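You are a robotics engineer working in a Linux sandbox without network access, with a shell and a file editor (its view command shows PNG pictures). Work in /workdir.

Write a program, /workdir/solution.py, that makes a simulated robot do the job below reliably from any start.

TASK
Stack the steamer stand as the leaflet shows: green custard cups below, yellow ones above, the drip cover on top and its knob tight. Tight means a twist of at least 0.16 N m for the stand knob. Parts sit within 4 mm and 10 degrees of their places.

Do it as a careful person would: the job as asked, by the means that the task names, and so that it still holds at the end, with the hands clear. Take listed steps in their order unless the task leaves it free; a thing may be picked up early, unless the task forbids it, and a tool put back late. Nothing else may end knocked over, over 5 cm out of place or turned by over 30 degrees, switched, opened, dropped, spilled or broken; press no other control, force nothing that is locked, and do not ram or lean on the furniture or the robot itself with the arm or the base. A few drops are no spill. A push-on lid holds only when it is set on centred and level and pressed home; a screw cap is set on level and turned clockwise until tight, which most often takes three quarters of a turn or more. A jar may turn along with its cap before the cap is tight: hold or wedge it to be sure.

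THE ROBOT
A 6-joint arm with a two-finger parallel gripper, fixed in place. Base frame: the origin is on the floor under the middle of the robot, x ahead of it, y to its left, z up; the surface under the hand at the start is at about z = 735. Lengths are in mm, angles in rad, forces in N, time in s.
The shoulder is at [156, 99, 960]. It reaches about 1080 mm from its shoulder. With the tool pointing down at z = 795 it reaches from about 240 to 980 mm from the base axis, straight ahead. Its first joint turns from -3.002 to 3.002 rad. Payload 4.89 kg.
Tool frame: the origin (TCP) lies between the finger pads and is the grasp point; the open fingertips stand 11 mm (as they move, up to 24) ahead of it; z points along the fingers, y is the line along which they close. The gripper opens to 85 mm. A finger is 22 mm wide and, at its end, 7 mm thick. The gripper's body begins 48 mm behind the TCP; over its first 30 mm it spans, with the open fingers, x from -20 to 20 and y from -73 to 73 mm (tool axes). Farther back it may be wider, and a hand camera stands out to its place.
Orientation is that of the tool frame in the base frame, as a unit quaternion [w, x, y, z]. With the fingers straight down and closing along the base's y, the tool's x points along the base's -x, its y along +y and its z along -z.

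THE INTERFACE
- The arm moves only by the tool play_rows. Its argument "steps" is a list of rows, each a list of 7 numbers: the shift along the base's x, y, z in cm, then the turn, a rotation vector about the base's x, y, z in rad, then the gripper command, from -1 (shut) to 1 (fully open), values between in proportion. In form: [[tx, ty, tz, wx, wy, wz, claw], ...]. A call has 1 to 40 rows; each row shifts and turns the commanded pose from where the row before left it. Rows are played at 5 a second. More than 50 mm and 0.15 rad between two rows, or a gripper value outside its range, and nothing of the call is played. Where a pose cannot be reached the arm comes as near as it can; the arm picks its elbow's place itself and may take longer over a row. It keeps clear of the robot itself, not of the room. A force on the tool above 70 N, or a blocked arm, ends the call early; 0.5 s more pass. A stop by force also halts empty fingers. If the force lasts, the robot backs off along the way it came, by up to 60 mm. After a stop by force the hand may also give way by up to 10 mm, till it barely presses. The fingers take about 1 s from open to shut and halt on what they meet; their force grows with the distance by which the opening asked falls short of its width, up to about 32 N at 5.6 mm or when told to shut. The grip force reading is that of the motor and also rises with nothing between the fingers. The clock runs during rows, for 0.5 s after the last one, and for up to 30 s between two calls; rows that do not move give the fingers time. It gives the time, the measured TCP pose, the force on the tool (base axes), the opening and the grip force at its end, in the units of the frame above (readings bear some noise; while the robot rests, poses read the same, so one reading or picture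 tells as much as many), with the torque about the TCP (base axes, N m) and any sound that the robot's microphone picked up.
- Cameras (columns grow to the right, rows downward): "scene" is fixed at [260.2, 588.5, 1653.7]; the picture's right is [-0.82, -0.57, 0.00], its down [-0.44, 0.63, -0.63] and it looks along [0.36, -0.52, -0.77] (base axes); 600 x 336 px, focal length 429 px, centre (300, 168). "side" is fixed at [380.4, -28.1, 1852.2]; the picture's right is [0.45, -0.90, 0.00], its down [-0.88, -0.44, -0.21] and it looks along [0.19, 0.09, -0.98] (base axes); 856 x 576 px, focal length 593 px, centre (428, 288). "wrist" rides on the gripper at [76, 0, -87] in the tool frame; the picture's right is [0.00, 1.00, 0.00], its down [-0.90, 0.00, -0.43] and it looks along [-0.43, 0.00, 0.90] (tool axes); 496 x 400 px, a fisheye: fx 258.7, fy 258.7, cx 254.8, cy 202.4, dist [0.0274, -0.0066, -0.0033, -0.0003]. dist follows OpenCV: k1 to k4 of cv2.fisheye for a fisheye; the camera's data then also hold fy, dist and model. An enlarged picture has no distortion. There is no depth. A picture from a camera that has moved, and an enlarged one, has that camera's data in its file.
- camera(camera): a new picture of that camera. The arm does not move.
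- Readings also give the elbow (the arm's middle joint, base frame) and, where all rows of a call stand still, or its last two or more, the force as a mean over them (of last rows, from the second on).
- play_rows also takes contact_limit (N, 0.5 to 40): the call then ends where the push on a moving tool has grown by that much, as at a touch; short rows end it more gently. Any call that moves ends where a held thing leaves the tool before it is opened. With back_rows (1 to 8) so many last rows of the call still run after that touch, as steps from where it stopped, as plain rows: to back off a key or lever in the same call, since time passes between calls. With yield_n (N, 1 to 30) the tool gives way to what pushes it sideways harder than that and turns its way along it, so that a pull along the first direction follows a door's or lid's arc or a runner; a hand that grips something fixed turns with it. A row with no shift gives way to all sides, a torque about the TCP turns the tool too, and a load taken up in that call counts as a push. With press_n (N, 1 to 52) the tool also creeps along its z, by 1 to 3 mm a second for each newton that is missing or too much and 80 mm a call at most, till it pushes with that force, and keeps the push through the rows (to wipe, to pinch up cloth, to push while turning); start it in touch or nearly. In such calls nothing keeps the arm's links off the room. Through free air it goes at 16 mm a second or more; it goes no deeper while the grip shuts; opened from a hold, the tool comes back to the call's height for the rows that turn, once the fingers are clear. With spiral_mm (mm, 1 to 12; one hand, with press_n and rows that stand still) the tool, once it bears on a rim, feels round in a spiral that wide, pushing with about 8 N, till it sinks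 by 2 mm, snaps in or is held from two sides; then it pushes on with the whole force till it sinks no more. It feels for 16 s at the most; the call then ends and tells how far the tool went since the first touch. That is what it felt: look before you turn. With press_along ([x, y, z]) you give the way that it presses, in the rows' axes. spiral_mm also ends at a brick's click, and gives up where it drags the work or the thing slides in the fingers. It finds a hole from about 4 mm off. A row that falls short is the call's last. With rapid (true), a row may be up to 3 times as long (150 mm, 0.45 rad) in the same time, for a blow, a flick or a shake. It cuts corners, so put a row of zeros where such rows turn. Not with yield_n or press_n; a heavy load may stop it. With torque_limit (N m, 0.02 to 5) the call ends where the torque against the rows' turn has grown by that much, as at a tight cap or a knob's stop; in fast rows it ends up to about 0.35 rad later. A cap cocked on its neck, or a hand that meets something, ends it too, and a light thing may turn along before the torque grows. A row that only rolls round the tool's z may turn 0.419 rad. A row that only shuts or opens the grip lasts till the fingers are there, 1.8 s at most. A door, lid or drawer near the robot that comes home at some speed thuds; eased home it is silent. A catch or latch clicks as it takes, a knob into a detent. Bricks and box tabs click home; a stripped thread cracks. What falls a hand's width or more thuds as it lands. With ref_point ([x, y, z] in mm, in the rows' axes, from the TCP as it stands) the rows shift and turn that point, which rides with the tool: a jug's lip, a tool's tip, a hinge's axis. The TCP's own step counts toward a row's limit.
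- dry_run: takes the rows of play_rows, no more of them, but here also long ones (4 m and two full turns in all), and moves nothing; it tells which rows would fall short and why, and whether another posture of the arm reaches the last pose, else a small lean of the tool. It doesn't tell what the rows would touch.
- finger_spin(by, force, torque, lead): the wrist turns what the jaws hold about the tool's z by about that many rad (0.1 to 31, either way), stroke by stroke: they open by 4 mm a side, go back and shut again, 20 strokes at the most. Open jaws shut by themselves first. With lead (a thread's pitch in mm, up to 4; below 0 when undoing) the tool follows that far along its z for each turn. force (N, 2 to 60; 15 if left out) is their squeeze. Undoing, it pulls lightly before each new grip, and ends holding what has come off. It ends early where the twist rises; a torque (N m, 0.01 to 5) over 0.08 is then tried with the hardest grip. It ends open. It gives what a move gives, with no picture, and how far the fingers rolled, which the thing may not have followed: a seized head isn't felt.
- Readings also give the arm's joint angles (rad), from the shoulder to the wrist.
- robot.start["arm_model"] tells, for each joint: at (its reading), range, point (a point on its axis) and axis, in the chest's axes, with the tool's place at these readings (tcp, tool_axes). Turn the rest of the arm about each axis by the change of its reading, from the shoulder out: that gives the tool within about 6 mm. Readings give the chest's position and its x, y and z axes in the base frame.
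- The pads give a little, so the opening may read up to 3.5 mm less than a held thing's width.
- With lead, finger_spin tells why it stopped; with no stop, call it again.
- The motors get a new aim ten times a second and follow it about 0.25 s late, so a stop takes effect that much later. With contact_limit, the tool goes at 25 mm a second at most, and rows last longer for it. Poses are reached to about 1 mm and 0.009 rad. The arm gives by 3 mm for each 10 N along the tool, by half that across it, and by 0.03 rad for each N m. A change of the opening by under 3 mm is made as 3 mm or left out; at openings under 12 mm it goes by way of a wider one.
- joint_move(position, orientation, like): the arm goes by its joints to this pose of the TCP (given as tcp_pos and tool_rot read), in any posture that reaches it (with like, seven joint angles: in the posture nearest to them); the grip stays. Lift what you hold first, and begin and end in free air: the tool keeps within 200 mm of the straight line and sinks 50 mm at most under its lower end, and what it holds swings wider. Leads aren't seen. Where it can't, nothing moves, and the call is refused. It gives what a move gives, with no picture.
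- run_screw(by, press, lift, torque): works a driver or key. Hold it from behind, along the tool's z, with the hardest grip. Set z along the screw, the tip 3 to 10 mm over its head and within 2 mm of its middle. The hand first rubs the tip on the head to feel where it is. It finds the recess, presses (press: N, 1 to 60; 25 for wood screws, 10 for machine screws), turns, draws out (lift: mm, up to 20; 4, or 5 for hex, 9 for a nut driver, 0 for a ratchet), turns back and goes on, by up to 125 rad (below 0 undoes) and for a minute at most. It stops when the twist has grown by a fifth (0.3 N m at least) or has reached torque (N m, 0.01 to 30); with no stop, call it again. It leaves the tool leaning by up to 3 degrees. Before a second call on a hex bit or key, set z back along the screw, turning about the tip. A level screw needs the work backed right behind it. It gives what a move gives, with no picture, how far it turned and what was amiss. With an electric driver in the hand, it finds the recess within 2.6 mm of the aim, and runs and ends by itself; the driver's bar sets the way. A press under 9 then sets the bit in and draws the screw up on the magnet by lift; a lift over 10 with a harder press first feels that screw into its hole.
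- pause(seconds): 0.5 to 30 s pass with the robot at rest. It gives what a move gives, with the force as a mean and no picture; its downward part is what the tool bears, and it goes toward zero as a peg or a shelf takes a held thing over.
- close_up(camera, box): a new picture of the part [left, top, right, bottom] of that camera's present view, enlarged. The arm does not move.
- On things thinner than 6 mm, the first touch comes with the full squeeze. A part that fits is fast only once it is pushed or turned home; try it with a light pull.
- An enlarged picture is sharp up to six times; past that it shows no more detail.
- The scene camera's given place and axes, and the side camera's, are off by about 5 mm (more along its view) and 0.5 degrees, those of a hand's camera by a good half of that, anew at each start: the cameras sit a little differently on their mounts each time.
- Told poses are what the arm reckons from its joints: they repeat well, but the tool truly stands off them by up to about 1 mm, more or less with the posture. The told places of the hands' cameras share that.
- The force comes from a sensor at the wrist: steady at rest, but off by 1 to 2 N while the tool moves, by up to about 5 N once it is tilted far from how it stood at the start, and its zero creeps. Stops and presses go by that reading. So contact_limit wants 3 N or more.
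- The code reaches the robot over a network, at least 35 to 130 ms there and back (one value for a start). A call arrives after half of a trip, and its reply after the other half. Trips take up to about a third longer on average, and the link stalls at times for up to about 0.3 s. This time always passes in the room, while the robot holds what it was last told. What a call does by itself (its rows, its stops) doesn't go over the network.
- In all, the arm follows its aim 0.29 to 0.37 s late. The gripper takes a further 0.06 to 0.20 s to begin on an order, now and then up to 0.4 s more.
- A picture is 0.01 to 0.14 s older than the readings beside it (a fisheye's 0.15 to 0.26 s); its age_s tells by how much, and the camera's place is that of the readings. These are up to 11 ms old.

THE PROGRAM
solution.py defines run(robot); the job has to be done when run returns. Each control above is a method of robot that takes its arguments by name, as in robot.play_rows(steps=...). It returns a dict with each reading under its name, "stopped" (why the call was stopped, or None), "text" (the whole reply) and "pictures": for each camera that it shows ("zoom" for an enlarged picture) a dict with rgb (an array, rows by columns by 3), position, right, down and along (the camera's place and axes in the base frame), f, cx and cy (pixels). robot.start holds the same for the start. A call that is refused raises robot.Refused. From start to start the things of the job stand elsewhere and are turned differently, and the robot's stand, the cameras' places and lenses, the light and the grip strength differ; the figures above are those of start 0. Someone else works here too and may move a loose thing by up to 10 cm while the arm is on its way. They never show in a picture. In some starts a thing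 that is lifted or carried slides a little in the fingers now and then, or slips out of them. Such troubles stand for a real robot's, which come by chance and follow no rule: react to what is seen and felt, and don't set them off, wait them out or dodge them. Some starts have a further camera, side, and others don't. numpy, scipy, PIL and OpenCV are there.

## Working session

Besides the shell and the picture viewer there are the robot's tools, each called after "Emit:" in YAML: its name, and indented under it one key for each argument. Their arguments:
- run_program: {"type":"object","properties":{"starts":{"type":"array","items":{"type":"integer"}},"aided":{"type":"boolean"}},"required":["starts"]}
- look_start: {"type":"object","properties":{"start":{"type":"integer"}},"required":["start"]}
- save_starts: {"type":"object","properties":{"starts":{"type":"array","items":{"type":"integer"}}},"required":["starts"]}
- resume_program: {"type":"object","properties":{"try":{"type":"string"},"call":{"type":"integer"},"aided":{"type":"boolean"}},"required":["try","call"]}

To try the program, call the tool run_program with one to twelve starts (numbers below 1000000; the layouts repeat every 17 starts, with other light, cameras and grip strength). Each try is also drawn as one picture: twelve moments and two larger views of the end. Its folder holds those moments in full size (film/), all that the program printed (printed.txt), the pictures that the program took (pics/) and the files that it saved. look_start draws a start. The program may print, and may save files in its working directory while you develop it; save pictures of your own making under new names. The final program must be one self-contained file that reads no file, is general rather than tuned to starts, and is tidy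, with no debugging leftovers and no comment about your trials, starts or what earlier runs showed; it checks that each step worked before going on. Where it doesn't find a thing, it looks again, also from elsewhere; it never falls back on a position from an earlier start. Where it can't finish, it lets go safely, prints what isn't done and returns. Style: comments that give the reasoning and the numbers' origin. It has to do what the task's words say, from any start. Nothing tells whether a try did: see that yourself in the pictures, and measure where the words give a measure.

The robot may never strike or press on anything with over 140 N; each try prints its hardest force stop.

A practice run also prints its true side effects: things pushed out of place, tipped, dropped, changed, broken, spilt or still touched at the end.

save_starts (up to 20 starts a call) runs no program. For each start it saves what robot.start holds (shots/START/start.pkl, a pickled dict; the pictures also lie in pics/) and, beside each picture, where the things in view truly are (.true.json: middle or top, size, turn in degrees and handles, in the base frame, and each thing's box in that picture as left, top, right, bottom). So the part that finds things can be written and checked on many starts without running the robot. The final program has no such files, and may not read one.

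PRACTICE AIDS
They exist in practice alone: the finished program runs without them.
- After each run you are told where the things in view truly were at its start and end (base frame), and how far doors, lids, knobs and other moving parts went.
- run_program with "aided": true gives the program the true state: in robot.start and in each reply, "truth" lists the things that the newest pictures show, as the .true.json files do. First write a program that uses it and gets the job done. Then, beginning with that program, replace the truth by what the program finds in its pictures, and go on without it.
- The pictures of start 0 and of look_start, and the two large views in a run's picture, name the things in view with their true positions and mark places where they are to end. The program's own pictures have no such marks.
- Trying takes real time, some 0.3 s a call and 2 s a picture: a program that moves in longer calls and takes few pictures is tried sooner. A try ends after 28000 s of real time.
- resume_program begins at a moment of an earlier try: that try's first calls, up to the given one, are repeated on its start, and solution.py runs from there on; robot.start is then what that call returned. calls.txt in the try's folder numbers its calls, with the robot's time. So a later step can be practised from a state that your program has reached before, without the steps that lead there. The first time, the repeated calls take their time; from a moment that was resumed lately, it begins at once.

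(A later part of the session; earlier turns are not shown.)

```bash
cd /workdir && sed -n 1,330p src/e_job.py
```

```text
# ---------------------------------------------------------------------------- the job

SQUEEZE = 8.0   # asking this much under a part's width gives the full grip, about 32 N
SLACK = 14.0    # and this much over it lets the fingers pass beside the part
HOVER = 55.0    # fingertips this high over the table clear every loose part by 25 mm
OVER_POST = POST_TOP + 20       # height of a held part's underside over the stand
OVER_STAND = OVER_POST + 35     # and that of the empty hand
OVER_ALL = LEAFLET_HEIGHT + 65
PUSHED = 110.0  # someone else may move a thing by 100 mm
SWING = 2.65    # the wrist turns from so far on one side to so far on the other, to screw
LEANS = (-0.9, 0.7)  # beyond these, the plug or the camera comes within 18 mm of the table
RIGHTING = 1.39      # leaves a lying part 10 degrees from upright; 31 would tip the knob back
TIGHT = 0.25    # N m: the 0.16 that are asked, and room for the sensor's noise and drift


class Job:
    def __init__(self, robot):
        self.arm, self.world = Arm(robot), World()
        self.eye = Eye(self.arm)
        self.troubles = (Trouble, robot.Refused)
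        self.held = None   # (kind, pose in the tool frame)
        self.aim = None    # the pose on the stand where that part is to end
        self.deck = None   # (kind, pose) of the stand's topmost disc, as last measured
        self.hubs = []     # the post's place, by each such measurement
        scene = robot.start["pictures"]["scene"]
        along = np.array(scene["along"])
        self.ahead = self.arm.azimuth(
            scene["position"] + along * (self.world.table - scene["position"][2]) / along[2])

    # ------------------------------------------------------------------------ getting about

    def body(self, opening=None):
        """Points of the hand and of what it holds, in the tool frame."""
        points = hand_points(self.arm.opening if opening is None else opening)
        if self.held:
            points = np.vstack([points, apply(self.held[1], part_points(self.held[0]))])
        return points

    def gap(self, pose, body, but=None):
        """Room between the robot and all else at a pose of the hand; -inf if out of reach."""
        links = self.arm.links(pose)
        if links is None:
            return -np.inf
        thickness = 58  # of the forearm and the wrist's housings, from their axes
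        return min(self.world.gaps(apply(pose, body), but).min(),
                   self.world.gaps(links).min() - thickness,
                   links[:, 2].min() - self.world.table - thickness)

    def route(self, goal, widest, height):
        """A way to the goal that swings round within a radius, at a height or over it; or None."""
        arm, world, body = self.arm, self.world, self.body()
        ends = np.array([arm.to_polar(pose) for pose in (arm.pose, arm.pose, goal, goal)])
        ends[1:3, 0], ends[1:3, 2] = ends[1:3, 0].clip(400, widest), height
        places = [ends[0]]
        for a, b in zip(ends, ends[1:]):  # checked every 28 mm and every 0.2 rad
            count = (abs(b - a) / (28, min(0.2, 28 / max(a[0], b[0])), 40, 0.2, 0.2)).max()
            places += list(np.linspace(a, b, 1 + int(np.ceil(count - 0.01)))[1:])
        poses = [arm.from_polar(*place) for place in places]
        # Where it gets tight, the hand goes over the stand's height: early, and on a ramp.
        top = max([world.table + POST_TOP] + [pose[2, 3] + kind.height
                                              for kind, pose in world.on_stand()]) + 20
        needs = np.array([top - (body @ pose[2, :3]).min() if -np.inf < self.gap(pose, body) < 18
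                          else 0 for pose in poses])
        steps = abs(np.subtract.outer(*[np.arange(len(poses))] * 2))
        needs = (needs - 30 * (steps - 1).clip(0)).max(1)
        poses = [raised(pose, max(0, need - pose[2, 3])) for pose, need in zip(poses, needs)]
        gaps = np.array([self.gap(pose, body) for pose in poses])
        leaving = np.logical_and.accumulate(np.isinf(gaps)) & np.isinf(self.gap(arm.pose, body))
        return poses + [goal] if (gaps[~leaving] > 3).all() else None

    def travel(self, goal):
        """A load goes gently and low, where it has the shortest fall; the empty hand goes high."""
        height = (min if self.held else max)(self.arm.pose[2, 3], goal[2, 3])
        for widest, least in ((np.inf, 0), (800, 0), (720, 0), (620, 0), (620, OVER_ALL)):
            poses = self.route(goal, widest, max(height, self.world.table + least))
            if poses:
                return self.arm.move(*poses, stride=20 if self.held else 45)
        raise Trouble("there is no free way")

    def pose_for(self, xy, z, yaw):
        """The hand's pose, at this yaw, that has the held part upright, z over the table."""
        tool = inverse(self.held[1])
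        return upright(xy, self.world.table + z, yaw - yaw_of(tool)) @ tool

    def over(self, xy, yaw):
        """The hand's pose over a place on the stand, clear of the post."""
        if self.held:
            return self.pose_for(xy, OVER_POST, yaw)
        return hand_pose(xy, self.world.table + OVER_STAND, yaw)

    # ------------------------------------------------------------------------ looking round

    def survey(self, shift=0.0):
        """Wide pictures from over the leaflet's height, round where the scene camera aims."""
        near = [(500, a, 0.0) for a in (-0.6, 0, 0.6)]
        far = [(700, a, 0.3) for a in (0.72, 0.24, -0.24, -0.72)]
        side = 1 if self.arm.azimuth(self.arm.pose[:2, 3]) < self.ahead else -1
        for radius, angle, lean in near + far:
            azimuth, z = self.ahead + side * (angle + shift), self.world.table + OVER_ALL
            self.travel(self.arm.from_polar(radius + 100 * shift, azimuth, z, 0.2, lean))
            self.world.take_in(self.eye.wide())
        if self.world.stand is not None:  # it hides what has rolled up to it
            for angle in self.arm.azimuth(self.post) + shift + np.array([0.8, 2.4, -2.4, -0.8]):
                self.world.take_in(self.view_of(self.post + 110 * heading(angle)))

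    def view_of(self, xy, lowest=OVER_STAND):
        """A wide picture from over a place, or from as near to it as the hand safely gets."""
        arm = self.arm
        choices = [(height, short, 0.2, short / 600 - 0.05)
                   for height, short in product((lowest, OVER_ALL), (30, 90, 150, 210, 270))]
        if self.world.stand is not None and 60 < apart(xy, self.post) < 150:  # not past the stand
            twist = self.twist_toward_post(xy).clip(-SWING, SWING)
            choices[:0] = [(lowest, short, twist, 0) for short in (0, 60, 120)]
        for height, short, twist, lean in choices:
            pose = arm.from_polar(max(apart(xy, arm.centre) - short, 390), arm.azimuth(xy),
                                  self.world.table + height, twist, lean)
            if self.gap(pose, self.body()) > 25:
                self.travel(pose)
                return self.eye.wide()
        raise Trouble("there is no place to look from")

    def find(self, kind):
        """A loose part of this kind that has just been seen from close by.

        If none is where it was, the table is surveyed anew, from other places each time;
        then those that look alike and haven't been seen in a close-up come into question."""
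        world = self.world
        for shift in (None, 0.0, 0.3, -0.3):
            if shift is not None:
                self.survey(shift)
            known = [p for p in world.loose if p.kind is kind]
            if shift is not None and not known:
                known = [p for p in world.loose if p.kind is LOOK_ALIKE.get(kind) and not p.sure]
            here = self.arm.pose[:2, 3]
            for part in sorted(known, key=lambda p: (p.failures, apart(p.xy, here))):
                world.take_in(self.view_of(part.xy))
                fresh = [p for p in world.loose if p.kind is part.kind and p.seen is world.newest
                         and p.failures <= part.failures and apart(p.xy, part.xy) < PUSHED]
                if fresh:
                    return min(fresh, key=lambda p: apart(p.xy, part.xy))
        raise Trouble(f"no {kind.name} is in sight")

    # ------------------------------------------------------------------------ getting ready

    def map_table(self):
        world = self.world
        self.survey()
        world.leaflet = find_leaflet(world.xs, world.ys, world.wood, world.seen, world.table)
        foot = self.find(FOOT)
        world.loose.remove(foot)
        world.stand = upright(foot.xy, world.table)
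        self.deck = (FOOT, world.stand)

    def touch_table(self):
        arm, world = self.arm, self.world
        arm.grip(22)
        for xy in world.free_spots(GREEN, arm):
            above = hand_pose(xy, world.table + HOVER + tips_ahead(22), arm.azimuth(xy))
            if min(self.gap(pose, self.body()) for pose in (above, raised(above, -HOVER))) < 15:
                continue
            self.travel(above)
            touched = not arm.feel(raised(above, -HOVER - 20), limit=4, stride=2.5)
            height = arm.pose[2, 3] - tips_ahead(arm.opening)
            arm.move(above)
            if touched and abs(height - world.table) < 12:  # else a part lay there
                world.table = world.stand[2, 3] = height
                return arm.grip(85)
        raise Trouble("the table isn't where it should be")

    def calibrate(self):
        """Measure how the camera sits, on a tier seen with three turns and from two heights."""
        arm, world = self.arm, self.world
        part = self.find(TIER)
        part.failures += 1
        tier, shots = upright(part.xy, world.table, part.yaw), []
        for height, twist in ((205, -2.1), (205, 0), (205, 2.1), (110, 1.0), (110, 0), (110, -1.0)):
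            pose = hand_pose(part.xy, world.table + height, arm.bearing(part.xy) + twist)
            if len(shots) < 4 and self.gap(pose, self.body()) > 20:
                self.travel(pose)
                view = self.eye.close_up(apply(tier, part_points(TIER)), 18)
                fit = fit_pose(view, TIER, tier, (8, 8, 4, 0.01, 0.01, 0.1), 14)
                if fit.good(0.7):
                    shots.append((view, fit))
        if len(shots) >= 3:
            mount, error = solve_mount(shots, world.table)
            if error < 0.35:  # sound pictures agree to 0.2 mm
                self.eye.mount, part.failures = self.eye.mount @ mount, 0
                return
        raise Trouble("the pictures of the tier don't agree")

    # ------------------------------------------------------------------------ the stand

    @property
    def post(self):
        return self.world.stand[:2, 3]

    def twist_toward_post(self, xy):
        """The wrist's twist that, with the hand at xy, has the camera outside."""
        return wrap(np.arctan2(*(self.post - xy[:2])[::-1]) - self.arm.bearing(xy))

    def stand_view(self, kind, pose, margin):
        """A close-up of a part on the stand; what rises above it, or is held, is hidden."""
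        view = self.eye.close_up(apply(pose, part_points(kind)), margin)
        for other, place in self.world.on_stand():
            above = other not in DISCS and place[2, 3] + other.height > pose[2, 3] + 10
            if kind is not KNOB and (other is POST or kind in DISCS and above):
                view.hide_part(other, place, 2)
        if self.held:
            view.hide_part(self.held[0], view.tool @ self.held[1], 4)
        return view

    def fit_deck(self, kind, pose):
        tilt = 0.002 if kind is FOOT else 0.04  # the others rock on the post
        return fit_pose(self.stand_view(kind, pose, 14), kind, pose,
                        (4, 4, 1, tilt, tilt, 0.06 * (kind is TIER)), 8)

    def take_deck(self, kind, pose):
        """The post stands in the hub of the topmost disc; the median sets a stray picture aside."""
        self.deck, hub = (kind, pose), apply(pose, (0, 0, 9))
        play = 1.2 if kind is COVER else 0  # of its round bore on the post
        self.hubs.append(hub if apart(hub, self.post) > play else self.world.stand[:3, 3])
        self.world.stand = upright(np.median(self.hubs[-3:], axis=0), self.world.table,
                                   yaw_of(self.world.stand))

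    def lose_stand(self):
        self.world.doubt = PUSHED
        raise Trouble("the stand isn't where it was")

    def locate_stand(self):
        fit = self.fit_deck(*self.deck)
        if not fit.good():
            self.lose_stand()
        self.take_deck(self.deck[0], fit.pose)

    def find_stand(self):
        """Look for the stand round its last place, by its topmost disc's rim, and measure it."""
        world, (kind, old) = self.world, self.deck
        xs, ys, plan = plan_under(self.view_of(self.post), old[2, 3] + kind.solids[0][1][1])
        x, y = np.meshgrid(xs - old[0, 3], ys - old[1, 3])
        score = rim_score(plan, kind.radius) * (np.hypot(x, y) < PUSHED + 20)
        if score.max() > 0.2:  # cups hide much of a rim
            shift = pose_of((x.flat[score.argmax()], y.flat[score.argmax()], 0))
            world.stand, self.deck = shift @ world.stand, (kind, shift @ old)
        world.doubt, self.hubs = 0.0, []
        self.travel(self.over(self.post, self.arm.azimuth(self.post)))
        self.locate_stand()
        if kind is FOOT:  # from then on, the first tier tells the square post's turn
            view = self.eye.close_up(apply(world.stand, ring(6, SHOULDER - 8, 8)), 4)
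            fit = fit_post(view, world.stand)
            if not fit.good(0.6):
                raise Trouble("the post's faces can't be made out")
            world.stand = upright(self.post, world.table, yaw_of(fit.pose))

    def glance_at_stand(self):
        """A held disc hides what lies below it: see from beside the stand that it hasn't moved."""
        arm, body = self.arm, self.body()
        poses = [self.over(self.post, arm.bearing(self.post) + twist) @ pose_of((-90, aside, 0))
                 for twist, aside in product(np.arange(-2.4, 2.5, 0.4), (-150, 150))]
        poses.sort(key=lambda pose: apart(pose[:2, 3], arm.pose[:2, 3])
                   + 100 * abs(arm.to_polar(pose)[3] - 0.2))
        self.travel(next((p for p in poses if self.gap(p, body) > 20), poses[0]))
        fit = self.fit_deck(*self.deck)
        if not fit.good() or apart(fit.pose[:2, 3], self.deck[1][:2, 3]) > 2.5:
            self.lose_stand()

    # ------------------------------------------------------------------------ picking up

    def standing_grasps(self, kind, pose):
        """Each as (cost, pose of the fingertips, lean for setting the part down again).
        The hand leans only for a part beyond its plumb reach, or right beside the stand."""
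        xy, twists = pose[:2, 3], 0.2 + np.arange(-11, 11) * 0.26
        for lean, twist in product((0, 0.3, 0.45, 0.6, -0.3, -0.6), twists):
            z = pose[2, 3] + kind.tips + FINGER_HALF * abs(np.sin(lean))  # no corner is too low
            yield (2 * abs(twist - 0.2) + (8 + 5 * abs(lean)) * (lean != 0),
                   hand_pose(xy, z, self.arm.bearing(xy) + twist, lean), lean)

    def fallen_grasps(self, kind, pose):
        """The same for a part that doesn't stand. The fingers close across its axis, and the
        hand goes from one lean to the other, which turns it by RIGHTING toward upright:
        from its side it then drops onto its foot, from its head onto its side. Where there
        is no room for that, it is only carried to a better place."""
        tilt, top = tilt_of(pose), np.arctan2(pose[1, 2], pose[0, 2])
        if kind in DISCS:  # it leans on something; the fingers go along its axis
            for sense in (-1, 1):
                x, y, z = apply(pose, (0, 0, kind.tips))
                yield 0, hand_pose((x, y), z, top + np.pi * (sense < 0), -sense * tilt), 0
            return
        ways = 16 if tilt > 2.9 else 2 if kind in (SHORT, LONG) else 1  # spacers have two tops
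        x, y, z = apply(pose, (0, 0, kind.waist))
        for way, sense, turn, lean in product(range(ways), (-1, 1), (min(tilt, RIGHTING), 0),
                                              np.linspace(*LEANS, 9)):
            yaw, later = top + 2 * np.pi * way / ways + np.pi * (sense < 0), lean + sense * turn
            tips = hand_pose((x, y), z, yaw, lean)
            # The fingertips reach past the axis as far as the table allows, now and later.
            points, depth = apply(inverse(tips) @ pose, part_points(kind)), 6
            for angle in (lean, later):
                below = -apply(hand_pose((0, 0), 0, 0, angle), points)[:, 2].min()
                depth = min(depth, (below - 2.5 - FINGER_HALF * abs(np.sin(angle))) / np.cos(angle))
            if depth > 0 and LEANS[0] <= later <= LEANS[1]:
                yield 10 * (turn == 0) + abs(lean) + (6 - depth) / 2, backed(tips, -depth), later

    def plan_grasp(self, part, pose):
        """The roomiest grasp, the pose to come from, and the lean for setting the part down."""
        kind, best, choice = part.kind, -np.inf, None
        body = self.body(kind.width + SLACK)
        grasps = self.standing_grasps if tilt_of(pose) < 0.1 else self.fallen_grasps
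        for cost, tips, later in sorted(grasps(kind, pose), key=lambda grasp: grasp[0]):
            if 14 - cost <= best:
                break
            grasp = backed(tips, tips_ahead(kind.width))
            way = [backed(grasp, back / np.cos(lean_of(grasp))) for back in (0, HOVER / 2, HOVER)]
            gap = min([14] + [self.gap(place, body, part) for place in way])
            if gap > 1.5 and gap - cost > best and self.arm.links(raised(way[-1], 125)) is not None:
                best, choice = gap - cost, (grasp, way[-1], later)
        if choice is None:
            raise Trouble(f"the hand can't get at the {kind.name}")
        return choice

    def measure(self, part, rough):
        """The exact pose of a loose part, and whether it stands on the table as it should.
        This also settles its kind."""
        view = self.eye.close_up(apply(rough, part_points(part.kind)), 16)
        found = identify(view, part.kind, rough)
        if found is None:
            raise Trouble(f"the {part.kind.name} isn't as it was seen")
        part.kind, fit, stands = found
        part.xy, part.sure = middle_of(part.kind, fit.pose)[:2], True
        return fit.pose, stands
```

```bash
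cd /workdir && sed -n 330,645p src/e_job.py
```

```text
        return fit.pose, stands

    def still_there(self, kind, pose):
        view = self.eye.close_up(apply(pose, part_points(kind)), 10)
        fit = fit_pose(view, kind, pose, (3, 3, 0.7, 0, 0, 0), 5)
        pixels = view.project([pose[:3, 3], fit.pose[:3, 3]])
        return fit.good(0.35) and apart(*pixels) < 3.5 * view.pixels_per_mm(pose[:3, 3])

    def pick_up(self, part):
        """Lift a part. Tells the lean to set it down with, or None if it's fit to be stacked."""
        arm, world, kind = self.arm, self.world, part.kind
        part.failures += 1
        rough = upright(part.xy, world.table, part.yaw)
        grasp, hover, later = self.plan_grasp(part, rough)
        arm.grip(kind.width + SLACK)
        self.travel(hover)
        pose, stands = self.measure(part, rough)
        if part.kind is not kind:
            raise Trouble(f"that is a {part.kind.name}, not a {kind.name}")
        if stands:
            grasp, hover = (pose_of(pose[:3, 3] - rough[:3, 3]) @ place for place in (grasp, hover))
        else:
            grasp, hover, later = self.plan_grasp(part, pose)
            self.travel(hover)
        arm.move(backed(hover, -20))
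        arm.feel(grasp, stride=5)
        if np.linalg.norm((arm.pose - grasp)[:3, 3]) > 3 or not self.still_there(kind, pose):
            arm.move(hover)
            raise Trouble(f"the {kind.name} isn't between the fingers")
        arm.grip(kind.width - SQUEEZE)
        if not self.grips(kind):
            arm.grip(kind.width + SLACK)
            arm.move(hover)
            raise Trouble(f"the fingers missed the {kind.name}")
        held = inverse(arm.pose) @ pose
        held[1, 3] -= apply(held, (0, 0, kind.waist))[1]  # the fingers have centred it
        world.loose.remove(part)
        self.held = (kind, held)
        arm.move(raised(grasp, HOVER), stride=14)
        self.check_hold()
        return None if stands and not later else later

    def grips(self, kind):
        return abs(self.arm.opening - kind.width) < 3.5  # so much the pads may give

    def check_hold(self):
        """See that the part is still held, and how it has slid between the pads."""
        kind, held = self.held
        if not self.grips(kind):
            raise Trouble(f"the {kind.name} has slipped out")
        view = self.eye.close_up(apply(self.arm.pose @ held, part_points(kind)), 10)
        fit = fit_held(view, kind, held)
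        if not fit.good(0.3):  # the fingers hide a cup's clearest edges
            raise Trouble(f"the {kind.name} sits badly in the fingers")
        seen = inverse(view.tool) @ fit.pose
        held[:3, :3], held[2, 3] = seen[:3, :3], seen[2, 3]

    def let_go(self):
        self.held = None
        self.arm.grip(self.arm.opening + SLACK)

    def set_aside(self, lean):
        """Put the held part down on a free place of the table, with the hand at this lean."""
        arm, world, (kind, held) = self.arm, self.world, self.held
        body, self.aim = self.body(kind.width + SLACK), None
        for xy in world.free_spots(kind, arm):
            for twist in sorted(0.2 + np.arange(-5, 6) * 0.5, key=abs):
                pose = hand_pose(xy, 0, arm.bearing(xy) + twist, lean)
                pose = rested(kind, pose @ held, xy, world.table) @ pose
                above, away = raised(pose, HOVER), backed(pose, HOVER / np.cos(lean))
                if all(self.gap(place, body) > 6 for place in (pose, above, away)):
                    self.travel(above)
                    arm.move(raised(pose, 20))
                    arm.feel(raised(pose, -8), limit=4)
                    world.loose.append(Part(kind, xy, yaw_of(pose @ held), sure=True))
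                    self.let_go()
                    return arm.move(away, stride=20)
        raise Trouble("there is no free place on the table")

    def fetch(self, kind):
        """Take a part plumb. If it is too far away or has fallen over, that is mended first;
        if it couldn't be had twice, its neighbours are moved out of the way."""
        for _ in range(8):
            part = self.find(kind)
            crowd = [p for p in self.world.beside(part) if p.failures + 2 <= part.failures]
            lean = (self.pick_up(crowd[0]) or 0) if crowd else self.pick_up(part)
            if lean is None:
                return
            self.set_aside(lean)
        raise Trouble(f"the {kind.name} doesn't stand up")

    # ------------------------------------------------------------------------ setting

    def underside(self):
        return (self.arm.pose @ self.held[1])[2, 3] - self.world.table

    def hover_over_post(self, seat, yaw):
        """Measure the stand and the held part, and bring the part over the post's top.
        Tells the hand's yaw there: the one nearest to `yaw` at which the bore fits."""
        kind, held = self.held

        def fitting():
            if kind is not TIER:
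                return yaw
            return yaw + wrap(yaw_of(self.world.stand) + yaw_of(inverse(held)) - yaw, np.pi / 2)

        yaw = fitting()
        if kind in DISCS:
            self.glance_at_stand()
        self.travel(self.over(self.post, yaw))
        if kind not in DISCS:
            self.locate_stand()
        self.aim = upright((0, 0), seat)
        self.check_hold()
        self.arm.move(self.pose_for(self.post, POST_TOP + 4, fitting()))
        return fitting()

    def thread(self, seat):
        """Put the held part over the post and lower it as far as the palm allows."""
        arm, held = self.arm, self.held[1]
        yaw = self.hover_over_post(seat, arm.azimuth(self.post))
        lowest = max(seat - 0.5, POST_TOP + 2.5 - PALM - held[2, 3])
        # The shoulder's bevel centres the part with a little push. A square bore that is
        # turned by more than its play of 0.07 rad stays there, and other turns are tried.
        for turn in (0, 0, 0.07, -0.07, 0.14, -0.14):
            if turn:
                arm.move(self.pose_for(self.post, SHOULDER + 4, yaw + turn))
            arm.feel(self.pose_for(self.post, lowest, yaw + turn), limit=7)
            if abs(self.underside() - SHOULDER) > 7:
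                break
        if self.underside() > SHOULDER - 7:
            arm.move(self.over(self.post, yaw + turn))
            self.lose_stand()
        for _ in range(3):  # it may rub on the way down
            if self.underside() > lowest + 2:
                arm.feel(self.pose_for(self.post, lowest, yaw + turn), limit=7)
        self.aim = upright((0, 0), seat, turn)
        self.let_go()
        arm.move(self.over(self.post, yaw + turn), stride=20)

    def set_cup(self, seat):
        """Hang the held cup in a free hole, with the fingers across and the camera outside."""
        arm, world, (kind, _) = self.arm, self.world, self.held

        def holes():
            return apply(self.deck[1] @ pose_of(turn=(0, 0, np.pi / 4)), ring(HOLE_CIRCLE, 3, 4))

        def urgency(hole):
            """Where the wrist runs out, the fingers stand askew, so that hole is filled first;
            then the one opposite, as a lopsided tier tilts on the post."""
            cups = [pose[:2, 3] for other, pose in world.on_stand() if other is kind]
            nearest = min((apart(hole, cup) for cup in cups), default=0)
            return nearest // 30, abs(self.twist_toward_post(hole))

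        index, hole = max(enumerate(holes()), key=lambda entry: urgency(entry[1]))
        yaw = arm.bearing(hole) + np.clip(self.twist_toward_post(hole), -arm.TWIST, arm.TWIST)
        self.travel(self.over(hole, yaw))
        self.locate_stand()
        hole = holes()[index]
        plate = hole[2] - world.table
        self.aim = inverse(world.stand) @ upright(hole, world.table + seat)
        self.check_hold()
        arm.move(self.over(hole, yaw), self.pose_for(hole, plate + 12, yaw), stride=25)
        seated = self.pose_for(hole, plate - CUP_SHOULDER, yaw)
        lowest = world.table + POST_TOP + 1.5 - WIDE
        arm.feel(raised(seated, max(0, lowest - seated[2, 3])))
        self.check_hold()
        if self.underside() > plate - 2:
            arm.move(self.over(hole, yaw))
            raise Trouble(f"the {kind.name} doesn't go into its hole")
        self.let_go()
        arm.move(self.over(hole, yaw), stride=25)

    def start_knob(self, seat):
        """Set the knob on the stub and give it most of a turn, so that it stays there."""
        arm = self.arm
        yaw = self.hover_over_post(seat, arm.bearing(self.post) + SWING)
        touched = not arm.feel(self.pose_for(self.post, seat - 8, yaw), limit=4)
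        if not touched or self.underside() > POST_TOP + 3:
            arm.move(self.over(self.post, yaw))
            self.lose_stand()
        arm.roll(-SWING, press_n=8, torque_limit=0.15)
        self.let_go()
        arm.move(self.over(self.post, yaw_of(arm.pose)))

    def sits(self, kind, within=3.5):
        """Whether a part that has been let go is seen where it was to end."""
        if kind in DISCS:
            pose = self.world.stand @ self.aim
            fit = self.fit_deck(kind, pose)
        else:
            self.locate_stand()
            pose = self.world.stand @ self.aim
            if kind in CUPS:  # it tilts with its tier
                deck = self.deck[1]
                pose = deck @ pose_of((*apply(inverse(deck), pose[:3, 3])[:2], 3 - CUP_SHOULDER))
            fit = fit_pose(self.stand_view(kind, pose, 8), kind, pose, (1, 1, 2, 0, 0, 0), 5)
        if not fit.good(0.5) or np.linalg.norm(fit.pose[:3, 3] - pose[:3, 3]) > within:
            return False
        if kind in DISCS:
            self.take_deck(kind, fit.pose)
        return True

    def step(self, kind, seat):
        """Fetch a part and set it, unless the last attempt has left it in its place after all."""
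        if self.aim is not None:
            xy = (self.world.stand @ self.aim)[:2, 3]
            self.travel(self.over(xy, self.arm.bearing(xy) + 0.8))
        if self.aim is None or not self.sits(kind):
            self.aim = None
            self.fetch(kind)
            put = self.set_cup if kind in CUPS else self.start_knob if kind is KNOB else self.thread
            put(seat)
            if not self.sits(kind):
                raise Trouble(f"the {kind.name} isn't seen in its place")
        self.world.stack.append((kind, self.aim))
        self.aim = None

    # ------------------------------------------------------------------------ the knob

    def draw_tight(self, idle):
        """Turn on in small steps, which don't overshoot, and read the twist at rest.

        It grows by about 0.4 N m a rad. The press keeps the foot from turning along."""
        arm, twists = self.arm, [0.0]
        for _ in range(16):
            arm.play([np.r_[0, 0, 0, 0.07 * arm.pose[:3, 2]]] + [np.zeros(6)] * 3, press_n=10)
            twists.append(arm.reading["moment"][2] - idle)
            if np.mean(twists[-2:]) > TIGHT:
                return True
        return False

    def tighten(self):
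        """Screw the knob down stroke by stroke; a stroke moves it by just under 1 mm."""
        arm, world = self.arm, self.world
        yaw = arm.bearing(self.post) + SWING
        self.travel(self.over(self.post, yaw))
        self.locate_stand()
        tips = world.table + KNOB_SEAT + KNOB.tips + 2
        grasp = hand_pose(self.post, tips + tips_ahead(KNOB.width), yaw)
        snug = tight = False
        for _ in range(16):
            arm.grip(KNOB.width + SLACK)
            arm.roll(SWING)
            if not arm.feel(grasp, stride=5):
                raise Trouble("a finger met something beside the knob")
            idle = arm.reading["moment"][2]
            arm.grip(KNOB.width - SQUEEZE)
            if not self.grips(KNOB):
                raise Trouble("the fingers missed the knob")
            tight = snug and self.draw_tight(idle)
            if tight:
                break
            snug = not arm.roll(-SWING, press_n=8, torque_limit=0.15)
        self.let_go()
        arm.move(self.over(self.post, yaw_of(arm.pose)))
        self.aim = upright((0, 0), KNOB_SEAT)
        if not (tight and self.sits(KNOB, within=2.5)):
            raise Trouble("the knob isn't tight on the cover")

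    # ------------------------------------------------------------------------ troubles

    def empty_hand(self):
        if self.held and self.grips(self.held[0]):
            self.set_aside(lean_of(self.arm.pose))
        elif self.held or self.grips(KNOB):
            self.let_go()

    def insist(self, action, *arguments):
        """After a trouble: empty the hand, look what has changed there, and try again."""
        for attempt in range(8):
            try:
                if attempt:
                    place = self.arm.pose[:2, 3]
                    self.empty_hand()
                    if self.world.doubt:
                        self.find_stand()
                    for height in (OVER_STAND, OVER_ALL):  # from low down, the fingers hide much
                        self.world.take_in(self.view_of(place, height))
                return action(*arguments)
            except self.troubles as trouble:
                reason = str(trouble)
                print(f"Beginning the step anew, as {reason}.")
        raise Trouble(reason)

    def withdraw(self):
        arm = self.arm
        with suppress(*self.troubles):
            self.empty_hand()
        with suppress(*self.troubles):
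            if self.held:  # there is no way to a free place, so it is set down where it is
                start = arm.pose
                arm.feel(raised(start, -OVER_ALL), limit=4)
                self.let_go()
                arm.move(start)
            self.travel(arm.from_polar(500, arm.azimuth(arm.pose[:2, 3]),
                                       self.world.table + OVER_ALL, 0.2))


def run(robot):
    job = Job(robot)
    try:
        for action in (job.map_table, job.touch_table, job.calibrate, job.find_stand):
            job.insist(action)
        for kind, seat in STEPS:
            job.insist(job.step, kind, seat)
        job.insist(job.tighten)
        print("The stand is stacked and its knob is tight.")
    except Trouble as trouble:
        left = [f"setting the {kind.name}" for kind, _ in STEPS[len(job.world.stack):]]
        print(f"Gave up, as {trouble}. Not done:", ", ".join(left + ["tightening the knob."]))
    job.withdraw()
```

```bash
cd /workdir && cat src/c_arm.py; cat dev/build.sh; ls dev
```

```text
# ---------------------------------------------------------------------------- the arm

class Trouble(Exception):
    """Something didn't go as planned; the step begins anew, with a fresh look."""


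class Arm:
    """Moves the hand, and tells which poses it can reach."""

    ROW_TURN = 0.14   # a row may turn by 0.15 rad,
    ROW_ROLL = 0.4    # or by 0.419 about the tool's own axis
    TWIST = 2.8       # the last joint ends at 2.96 rad

    def __init__(self, robot):
        self.robot, self.reading, self.claw = robot, robot.start, 1.0
        model = robot.start["arm_model"]
        chest = pose_of(robot.start["chest position"])
        chest[:3, :3] = np.transpose(robot.start["chest axes"])
        real = np.any(model["axis"], axis=1)  # one of the seven joints only fills a gap
        self.points = apply(chest, model["point"])[real]
        self.axes = (np.array(model["axis"]) @ chest[:3, :3].T)[real]
        self.at, self.limits = np.array(model["at"])[real], np.array(model["range"])[real]
        self.home = self.pose
        self.centre = self.points[0, :2]
        self.sidestep = (self.points[5] - self.points[0]) @ self.axes[1]

    @property
    def pose(self):
        w, x, y, z = self.reading["tool_rot"]
        return pose_of(self.reading["tcp_pos"], Rotation.from_quat([x, y, z, w]).as_rotvec())

    @property
    def opening(self):
        return self.reading["opening"]

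    def azimuth(self, xy):
        return np.arctan2(xy[1] - self.centre[1], xy[0] - self.centre[0])

    def bearing(self, xy):
        """The first joint's angle with the hand at xy, which lies beside the arm's plane."""
        return self.azimuth(xy) - np.arcsin(self.sidestep / max(apart(xy, self.centre), 200))

    def to_polar(self, pose):
        """(radius, azimuth, z, twist of the wrist, lean). Straight lines between such
        coordinates keep clear of the robot's body and of the ends of the last joint."""
        xy = pose[:2, 3]
        return np.array([apart(xy, self.centre), self.azimuth(xy), pose[2, 3],
                         wrap(yaw_of(pose) - self.bearing(xy)), lean_of(pose)])

    def from_polar(self, radius, azimuth, z, twist, lean=0.0):
        xy = self.centre + radius * heading(azimuth)
        return hand_pose(xy, z, self.bearing(xy) + twist, lean)

    def forward(self, angles):
        pose, points, axes = np.eye(4), [], []
        for point, axis, angle in zip(self.points, self.axes, angles - self.at):
            points.append(apply(pose, point))
            axes.append(pose[:3, :3] @ axis)
            pose = pose @ pose_of(point, axis * angle) @ pose_of(-point)
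        return pose @ self.home, np.array(points), np.array(axes)

    def at_ease(self, angles):
        """An elbow that is nearly straight follows badly. The other bounds are those at which,
        as dry_run tells, the shoulder, the upper arm or the wrist meets the robot's body."""
        back = np.interp(angles[0], (0.2, 0.5, 1.2, 1.7), (-0.55, -0.29, -0.27, -0.1))
        return ((abs(angles - self.limits.mean(1)) < np.ptp(self.limits, axis=1) / 2 - 0.05).all()
                and angles[0] > -1.75 and angles[1] > back and 0.3 < angles[2] < 2.75
                and abs(angles[5]) < self.TWIST + 0.08)

    def links(self, pose):
        """Points along the arm from the elbow on, or None if the pose is out of easy reach."""
        angles = self.at.copy()
        angles[0], angles[5] = self.bearing(pose[:2, 3]), -self.to_polar(pose)[3]
        for _ in range(15):
            reached, points, axes = self.forward(angles)
            miss = np.r_[pose[:3, 3] - reached[:3, 3], 300 * turn_between(reached, pose)]
            if np.linalg.norm(miss) < 1:
                if not self.at_ease(angles):
                    return None
                wrist = points[5] - axes[5] * ((points[5] - points[4]) @ axes[5])
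                chain = [points[2], points[3], points[4], wrist, points[5]]
                return np.vstack([np.linspace(a, b, 9) for a, b in zip(chain, chain[1:])])
            slopes = np.c_[np.cross(axes, reached[:3, 3] - points), 300 * axes].T
            step = np.linalg.solve(slopes.T @ slopes + 10 * np.eye(6), slopes.T @ miss)
            angles += step / max(1, abs(step).max() / 0.5)
        return None

    def play(self, rows, **limits):
        """Play rows of shift (mm) and turn; tells whether they ran to their end."""
        steps = [[*map(float, np.divide(row, (10, 10, 10, 1, 1, 1))), self.claw] for row in rows]
        for first in range(0, len(steps), 40):
            self.reading = self.robot.play_rows(steps=steps[first:first + 40], **limits)
            if self.reading["stopped"] or "out of reach" in self.reading["text"]:
                return False
        return True

    def rows_to(self, poses, stride):
        """Rows begin at the measured pose, so that no error piles up."""
        rows, last = [], self.pose
        for pose in poses:
            shift, turn = pose[:3, 3] - last[:3, 3], turn_between(last, pose)
            count = int(np.ceil(max(np.linalg.norm(shift) / stride,
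                                    np.linalg.norm(turn) / self.ROW_TURN, 1e-9)))
            rows += [np.r_[shift, turn] / count] * count
            last = pose
        return rows

    def move(self, *poses, stride=40.0):
        """Through free air. The last rows stand still: the arm lags, and a picture is old."""
        if not self.play(self.rows_to(poses, stride) + [np.zeros(6)] * 3):
            raise Trouble(f"a move fell short ({self.reading['stopped'] or 'out of reach'})")

    def feel(self, pose, limit=5.0, stride=3.0):
        """Slowly toward a pose, until something pushes back; tells whether it got there."""
        return self.play(self.rows_to([pose], stride), contact_limit=limit)

    def roll(self, twist, **limits):
        """Turn the plumb hand to this twist of the wrist; a lower one is clockwise from above."""
        angle = twist - self.to_polar(self.pose)[3]
        count = int(abs(angle) / self.ROW_ROLL) + 1
        return self.play([np.r_[0, 0, 0, -self.pose[:3, 2] * angle / count]] * count, **limits)

    def grip(self, width):
        self.claw = float(np.clip(width / 42.5 - 1, -1, 1))
        self.play([np.zeros(6)] * 2)


class Eye:
    """The hand camera."""

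    def __init__(self, arm):
        self.arm = arm
        self.lens = arm.robot.start["pictures"]["wrist"]
        self.told = inverse(arm.pose) @ camera_pose(self.lens)
        self.mount = np.eye(4)  # how it truly sits, against its told pose
        self.gains = white_balance(self.lens["rgb"])

    def view(self, picture):
        told = camera_pose(picture)
        view = View(picture, told @ self.mount, self.gains, told @ inverse(self.told))
        view.hide_hand(self.arm.opening)
        return view

    def wide(self):
        return self.view(self.arm.robot.camera(camera="wrist")["pictures"]["wrist"])

    def close_up(self, points, margin):
        """An enlarged picture of these points, with `margin` mm round them."""
        pose = self.arm.pose @ self.told @ self.mount
        pixels = project(self.lens, pose, points)
        scale = self.lens["f"] / np.linalg.norm(points - pose[:3, 3], axis=1).min()
        size = np.array(self.lens["rgb"].shape[1::-1])
        # A box of 84 pixels is six times enlarged; a smaller one would show no more.
        half = int(np.clip(np.ptp(pixels, axis=0).max() / 2 + margin * scale, 42, size[1] / 2))
        u, v = ((pixels.min(0) + pixels.max(0)) / 2).clip(half, size - half).astype(int).tolist()
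        box = [u - half, v - half, u + half, v + half]
        return self.view(self.arm.robot.close_up(camera="wrist", box=box)["pictures"]["zoom"])
#!/bin/sh
cd /workdir; cat src/[a-z]_*.py > solution.py
[ "$1" = final ] || cat dev/tail.py >> solution.py
python3 -c "import ast;ast.parse(open('/workdir/solution.py').read())" && wc -l solution.py
bd.sh
build.sh
col.py
deck.py
drops.py
e1.py
e2.py
e3.py
e4.py
ed.py
fallen_list.py
held.py
last.py
lg.sh
meas.py
mos.py
moves.py
prop.py
slides.py
smoke.py
t1.py
t2.py
t3.py
t4.py
t5.py
t6.py
tail.py
thr.py
tr.py
wide.py
widecmp.py
widetest.py
xlib.py
```

```bash
cd /workdir && cat dev/tail.py; sed -n 470,520p runs/019_start111/log.txt | cut -c1-220
```

```text
# ======== development logging (not part of the final program) ========
import pickle as _pk, time as _tm, sys as _sys, traceback as _tb
_LOG = open('log.txt', 'w'); _N = [0, 0]; _T0 = _tm.time(); _JOB = [None]; _TRUTH = [None]
def _log(*a):
    print(*a, file=_LOG); _LOG.flush()
def _f(x, n=1): return np.round(np.asarray(x, float), n).tolist()
class _Proxy:
    def __init__(s, r): s.r = r; s.start = r.start; s.Refused = r.Refused
    def __getattr__(s, name):
        def call(**k):
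            t = _tm.time(); r = getattr(s.r, name)(**k); _N[0] += 1
            if 'tcp_pos' in r:
                extra = [l for l in r['text'].split('\n') if not any(l.startswith(p) for p in ('time_s', 'tcp_pos', 'tool_rot', 'ft_force', 'moment', 'opening', 'finger_force', 'joint angles', 'elbow', 'chest', 'mean force', 'truth', 'joints allow'))]
                _log('  #%d' % _N[0], name, len(k.get('steps', [])), {a: b for a, b in k.items() if a != 'steps'} or '', 't=%.0f' % r['time_s'], r['tcp_pos'], 'F', r['ft_force'], 'M', r['moment'], 'op', r['opening'], r['finger_force'], 'j6', r['joint angles'][-1], '(%.0fs)' % (_tm.time() - t), ' | '.join(extra)[:300])
            else:
                _N[1] += 1; p = list(r['pictures'].values())[0]
                _pk.dump(dict(pic=dict(p), truth=r.get('truth'), opening=_JOB[0].arm.opening, mount=_JOB[0].eye.mount, gains=_JOB[0].eye.gains, told=_JOB[0].eye.told, held=_JOB[0].held and (_JOB[0].held[0].name, _JOB[0].held[1])), open('p%03d.pkl' % _N[0], 'wb'))
                _log('  #%d' % _N[0], name, k)
            if r.get('truth'): _TRUTH[0] = r['truth']
            return r
        return call
def _tr(kind, pose):
    if not _TRUTH[0]: return ''
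    t = min(_TRUTH[0], key=lambda t: np.linalg.norm(apply(pose, (0, 0, kind.height / 2)) - t['centre']))
    return 'TRUE %s %s yaw %s tilt %s z %s' % (t['name'][:12], t['centre'], t['yaw'], t['tilt'], t['foot_top_z'])
_fit_pose = fit_pose
def fit_pose(view, kind, start, *a, **k):
    f = _fit_pose(view, kind, start, *a, **k)
    if _sys._getframe(1).f_code.co_name in ('<listcomp>', 'fit_post', 'fit_fallen', 'fit_held'): return f
    return _note(view, kind, start, f, _sys._getframe(1).f_code.co_name)
_identify = identify
def identify(view, kind, rough):
    r = _identify(view, kind, rough)
    if r and not r[2]: _note(view, r[0], rough, r[1], 'FALLEN')
    return r
_fit_held = fit_held
def fit_held(view, kind, held): return _note(view, kind, view.tool @ held, _fit_held(view, kind, held), 'check_hold')
def _note(view, kind, start, f, who):
    d = view.tool[:3, :3].T @ (f.pose[:3, 3] - start[:3, 3])
    _log('    fit', who, kind.name, 'q=%.2f n=%d' % (f.quality, len(f.points)), _f(f.pose[:3, 3] if who != 'FALLEN' else apply(f.pose, (0, 0, kind.height / 2))), 'yaw %.1f tilt %.1f' % (np.degrees(yaw_of(f.pose)), np.degrees(tilt_of(f.pose))), 'd_tool', _f(d), _f(np.degrees(view.tool[:3, :3].T @ turn_between(start, f.pose))), _tr(kind, f.pose))
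    o = view.rgb[..., ::-1].clip(0, 255).astype(np.uint8).copy(); o[view.hidden > 0] = o[view.hidden > 0] // 4 * 3 + np.uint8([50, 0, 50])
    for p in view.project(apply(f.pose, f.points)) if len(f.points) else []: cv2.circle(o, tuple(np.round(p * 8).astype(int)), 12, (255, 0, 0), -1, cv2.LINE_AA, 3)
    cv2.imwrite('f%03d.jpg' % _N[0], o)
    return f
def _wrap(cls, name, show=None):
    fn = getattr(cls, name) if cls else globals()[name]
    def w(*a, **k):
        if cls and not show: _log('>', name, *[getattr(x, 'name', None) or getattr(getattr(x, 'kind', None), 'name', None) or (_f(x) if np.size(x) < 4 else '') for x in a[1:] if not callable(x)])
        try: r = fn(*a, **k)
        except Trouble as e:
            if not getattr(e, 'logged', 0): _log('!! TROUBLE in', name, e); e.logged = 1
            raise
        if show: _log('    =', name, show(a, r))
        return r
    setattr(cls, name, w) if cls else globals().__setitem__(name, w)
for _n in [n for n in vars(Job) if callable(getattr(Job, n)) and n != 'post' and n not in ('__init__', 'body', 'gap', 'route', 'travel', 'pose_for', 'over', 'stand_view', 'underside', 'grips', 'take_deck', 'standing_grasps', 'fallen_grasps', 'insist', 'fit_deck', 'empty_hand', 'twist_toward_post')]: _wrap(Job, _n)
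_wrap(Job, 'plan_grasp', lambda a, r: (_f(a[0].arm.to_polar(r[0]), 2), 'later', _f(r[2], 2)))
_wrap(Job, 'travel', lambda a, r: _f(a[0].arm.to_polar(a[1]), 2))
_wrap(World, 'take_in', lambda a, r: '%d: ' % len(a[0].loose) + ' '.join('%s%s(%.0f,%.0f)' % ('*' * (p.seen is a[0].newest), ''.join(w[0] for w in p.kind.name.split()), *p.xy) for p in sorted(a[0].loose, key=lambda p: p.kind.name)))
_wrap(None, 'find_leaflet', lambda a, r: None if r is None else (_f(r[:3, 3]), round(np.degrees(yaw_of(r)))))
_wrap(None, 'solve_mount', lambda a, r: (_f(r[0][:3, 3], 2), _f(r[1], 2), 'table', a[1]))
_wrap(None, 'fit_post', lambda a, r: ('q=%.2f' % r.quality, _f(r.pose[:3, 3] - a[1][:3, 3]), 'yaw %.1f' % np.degrees(yaw_of(r.pose)), _tr(FOOT, a[1])))
_init = Job.__init__
def _ini(s, robot): _init(s, robot); _JOB[0] = s
Job.__init__ = _ini
_step = Job.step
def _stp(s, *a):
    _log('== STEP', len(s.world.stack), 'call', _N[0], 'real %.0f' % (_tm.time() - _T0))
    _pk.dump(dict(mount=s.eye.mount, gains=s.eye.gains, told=s.eye.told, table=s.world.table, stand=s.world.stand), open('state%03d.pkl' % _N[0], 'wb'))
    return _step(s, *a)
Job.step = _stp
_run = run
def run(robot):
    try: _run(_Proxy(robot))
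    except Exception:
        _log(_tb.format_exc()); print(_tb.format_exc()[-200:])
    _log('END real %.0f' % (_tm.time() - _T0))
> find cup tier
> view_of [447.4, 766.6]
  #192 play_rows 13  t=378 [434.2, 740.1, 939.9] F [-0.2, 0.1, -0.4] M [-0.02, -0.04, -0.02] op 35.2 0.1 j6 -0.204 (2s) 
    = travel [828.62, 1.1, 939.81, 0.2, 0.0]
  #193 camera {'camera': 'wrist'}
    = take_in 8: *ct(447,764) dc(715,471) k(464,330) ss(385,396) yc(417,479) yc(389,888) yc(644,207) *yc(234,772)
> pick_up cup tier
> plan_grasp cup tier 
    = plan_grasp ([855.69, 1.1, 763.33, 0.2, 0.0], 'later', 0.0)
  #194 play_rows 2  t=380 [434.2, 740.1, 939.9] F [-0.3, 0.3, -0.6] M [-0.04, -0.05, -0.03] op 38.4 0.1 j6 -0.204 (1s) 
  #195 play_rows 10  t=383 [446.4, 764.0, 818.4] F [-0.8, -0.3, 0.3] M [0.03, -0.11, 0.01] op 38.4 0.1 j6 -0.199 (2s) 
    = travel [855.69, 1.1, 818.33, 0.2, 0.0]
> measure cup tier 
  #196 close_up {'camera': 'wrist', 'box': [128, 54, 384, 310]}
    fit fit_standing cup tier q=0.95 n=293 [447.6, 764.3, 733.8] yaw 44.4 tilt 0.0 d_tool [-0.9, -0.3, 0.5] [0.0, 0.0, -0.0] 
  #197 play_rows 4  t=384 [447.6, 764.2, 797.9] F [-0.2, 0.3, -0.1] M [-0.04, -0.04, 0.0] op 38.4 0.1 j6 -0.197 (1s) 
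  #198 play_rows 8 {'contact_limit': 5.0} t=387 [447.4, 763.8, 762.5] F [-0.4, 0.4, 0.1] M [-0.07, -0.06, 0.0] op 38.4 0.1 j6 -0.201 (2s) 
> still_there cup tier 
  #199 close_up {'camera': 'wrist', 'box': [97, 47, 417, 367]}
    fit still_there cup tier q=0.95 n=214 [447.8, 764.3, 733.9] yaw 44.4 tilt 0.0 d_tool [-0.1, -0.3, -0.0] [0.0, -0.0, -0.0] 
  #200 play_rows 2  t=389 [447.6, 763.7, 763.0] F [-0.3, 0.3, 1.0] M [-0.15, -0.2, -0.02] op 24.0 39.4 j6 -0.202 (3s) 
  #201 play_rows 7  t=391 [447.8, 764.5, 817.4] F [-0.1, 0.2, -1.6] M [-0.04, -0.01, -0.01] op 24.0 39.6 j6 -0.199 (3s) 
> check_hold
  #202 close_up {'camera': 'wrist', 'box': [98, 48, 416, 366]}
    fit check_hold cup tier q=0.91 n=203 [447.6, 765.2, 788.5] yaw 44.4 tilt 0.5 d_tool [-0.1, 0.1, -0.4] [-0.0, -0.0, -0.0] 
> thread 82.0
> hover_over_post 82.0 0.9
> glance_at_stand
  #203 play_rows 15  t=395 [466.8, 718.7, 934.1] F [0.0, 0.2, -1.4] M [-0.02, -0.01, -0.02] op 24.0 39.5 j6 -0.18 (4s) 
    = travel [825.35, 1.06, 934.31, 0.18, 0.0]
  #204 close_up {'camera': 'wrist', 'box': [34, 0, 208, 174]}
    fit fit_deck cup tier q=0.99 n=137 [558.0, 570.4, 768.4] yaw 43.4 tilt 0.1 d_tool [-2.5, -1.1, -0.2] [0.0, 0.1, -0.1] 
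> lose_stand
!! TROUBLE in lose_stand the stand isn't where it was
> set_aside 0.0
  #205 play_rows 35  t=403 [127.3, 662.0, 817.9] F [0.4, 0.2, -1.2] M [-0.03, 0.06, -0.01] op 24.0 39.7 j6 -0.199 (9s) 
    = travel [664.63, 1.47, 818.35, 0.2, 0.01]
  #206 play_rows 4  t=405 [128.1, 661.0, 783.5] F [-0.7, 0.8, -1.3] M [-0.12, -0.1, 0.01] op 24.0 39.7 j6 -0.201 (2s) 
  #207 play_rows 10 {'contact_limit': 4} t=407 [128.2, 661.5, 762.8] F [-0.6, 0.2, -0.2] M [-0.03, -0.14, -0.01] op 24.0 40.1 j6 -0.208 (3s) stopped in row 10: the force on the tool changed by as much as was asked; the c
> let_go
  #208 play_rows 2  t=408 [128.2, 661.5, 762.8] F [-0.3, 0.5, -0.1] M [-0.09, -0.04, 0.0] op 38.1 0.0 j6 -0.208 (1s) 
  #209 play_rows 6  t=410 [127.7, 660.7, 818.5] F [-0.4, 0.1, -0.5] M [-0.01, -0.06, -0.01] op 38.1 0.0 j6 -0.201 (1s) 
> find_stand
> view_of [555.8, 568.7]
  #210 play_rows 25  t=416 [535.9, 546.1, 939.8] F [-0.3, 0.4, -0.1] M [-0.07, -0.03, -0.01] op 38.1 0.1 j6 -0.197 (4s) 
    = travel [724.14, 0.85, 939.81, 0.2, 0.0]
  #211 camera {'camera': 'wrist'}
  #212 play_rows 7  t=418 [555.0, 568.6, 939.6] F [-0.6, 0.0, 0.3] M [0.0, -0.1, -0.02] op 38.1 0.1 j6 -0.18 (2s) 
    = travel [753.52, 0.85, 939.81, 0.18, 0.0]
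> locate_stand
  #213 close_up {'camera': 'wrist', 'box': [168, 68, 346, 246]}
```

```bash
cd /workdir && for s in 100 101 102 103 104 105 106 107 108 109 110 111; do echo "-- $s"; grep -A6 '^> glance_at_stand' runs/019_start$s/log.txt | grep 'fit fit_deck' | sed -E 's/.*fit_deck (.*) (q=[0-9.]+ n=[0-9]+).*d_tool (\[[^]]*\]).*/\1 \2 \3/' | tr '\n' ';'; echo; done; grep -h solve_mount runs/019_start1*/log.txt
```

```text
-- 100
foot q=1.00 n=83 [1.0, 1.2, -1.1];cup tier q=0.93 n=120 [0.5, 1.3, -0.7];cup tier q=0.90 n=111 [-0.9, 0.6, 0.2];
-- 101
foot q=1.00 n=86 [-1.4, 0.7, 0.5];cup tier q=0.93 n=141 [-0.9, -0.0, 0.2];cup tier q=0.86 n=134 [-1.1, 0.8, 0.3];
-- 102
foot q=1.00 n=81 [-0.8, -0.7, 0.2];cup tier q=0.95 n=138 [-0.8, -0.6, -0.1];
-- 103
foot q=1.00 n=87 [-0.2, 0.6, -0.5];cup tier q=0.98 n=133 [-0.3, 1.0, -0.6];cup tier q=0.88 n=112 [-0.1, -0.3, -0.6];
-- 104
foot q=1.00 n=84 [-0.1, 1.0, -0.1];cup tier q=0.90 n=130 [0.3, 0.6, 0.3];cup tier q=0.92 n=141 [-0.3, -0.1, -0.2];
-- 105
foot q=1.00 n=85 [-0.4, 0.8, -0.1];cup tier q=0.87 n=114 [-0.9, 0.5, -0.5];cup tier q=0.91 n=118 [0.3, -0.4, -0.4];
-- 106
foot q=1.00 n=83 [0.5, 1.0, -0.4];cup tier q=0.91 n=123 [-0.1, 1.0, -0.2];cup tier q=0.79 n=114 [-1.1, -0.4, -0.9];
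-- 107
foot q=1.00 n=84 [0.4, 0.8, -0.4];cup tier q=0.99 n=127 [0.1, 0.6, -0.3];cup tier q=0.97 n=149 [-0.4, -0.1, -0.6];
-- 108
foot q=1.00 n=81 [-0.4, 0.2, -0.3];cup tier q=0.93 n=112 [-0.2, 0.1, -0.2];cup tier q=0.95 n=145 [-0.1, 0.1, -0.6];
-- 109
foot q=1.00 n=81 [-0.4, 0.7, -0.2];cup tier q=0.87 n=118 [-0.6, 0.7, -0.4];cup tier q=0.79 n=115 [-0.3, -0.2, -0.0];
-- 110
foot q=1.00 n=83 [-0.0, 0.4, 0.3];cup tier q=0.99 n=127 [-0.1, 0.4, -0.0];cup tier q=0.94 n=119 [-0.3, 0.0, -0.0];
-- 111
foot q=1.00 n=88 [-2.2, -1.1, -0.6];cup tier q=0.99 n=137 [-2.5, -1.1, -0.2];cup tier q=0.97 n=149 [-2.4, -1.0, -0.6];cup tier q=1.00 n=153 [-2.5, -1.1, -0.2];cup tier q=0.97 n=153 [-2.2, -1.2, -0.4];cup tier q=0.97 n=113 [2.2, -1.2, -0.2];cup tier q=0.97 n=143 [2.2, -1.4, 0.1];cup tier q=0.93 n=142 [2.4, -0.9, -0.2];cup tier q=0.97 n=141 [2.4, -1.0, 0.1];cup tier q=0.95 n=140 [2.4, -1.4, 0.0];cup tier q=0.97 n=142 [2.5, -1.1, 0.1];cup tier q=0.95 n=140 [2.3, -1.4, 0.4];cup tier q=0.97 n=141 [2.0, -1.1, 0.2];
    = solve_mount ([-1.69, -0.94, 3.6], 0.14, 'table', np.float64(734.8))
    = solve_mount ([-2.69, -2.73, -6.0], 0.19, 'table', np.float64(734.8))
    = solve_mount ([-4.65, 3.34, 4.84], 0.13, 'table', np.float64(734.8))
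    = solve_mount ([-3.76, 0.34, -4.96], 0.15, 'table', np.float64(734.709))
    = solve_mount ([-2.41, 0.94, -0.32], 0.14, 'table', np.float64(735.1999999999999))
    = solve_mount ([0.25, -0.64, -3.3], 0.15, 'table', np.float64(735.136))
    = solve_mount ([-2.89, -1.21, 2.66], 0.15, 'table', np.float64(735.336))
    = solve_mount ([-0.34, -0.76, 0.16], 0.1, 'table', np.float64(734.909))
    = solve_mount ([-0.97, 2.22, 0.14], 0.13, 'table', np.float64(734.6999999999999))
    = solve_mount ([-1.6, 2.4, 0.3], 0.19, 'table', np.float64(735.0999999999999))
    = solve_mount ([-1.42, 1.45, -0.41], 0.13, 'table', np.float64(735.5999999999999))
    = solve_mount ([-4.17, -0.27, -5.66], 0.12, 'table', np.float64(734.309))
```

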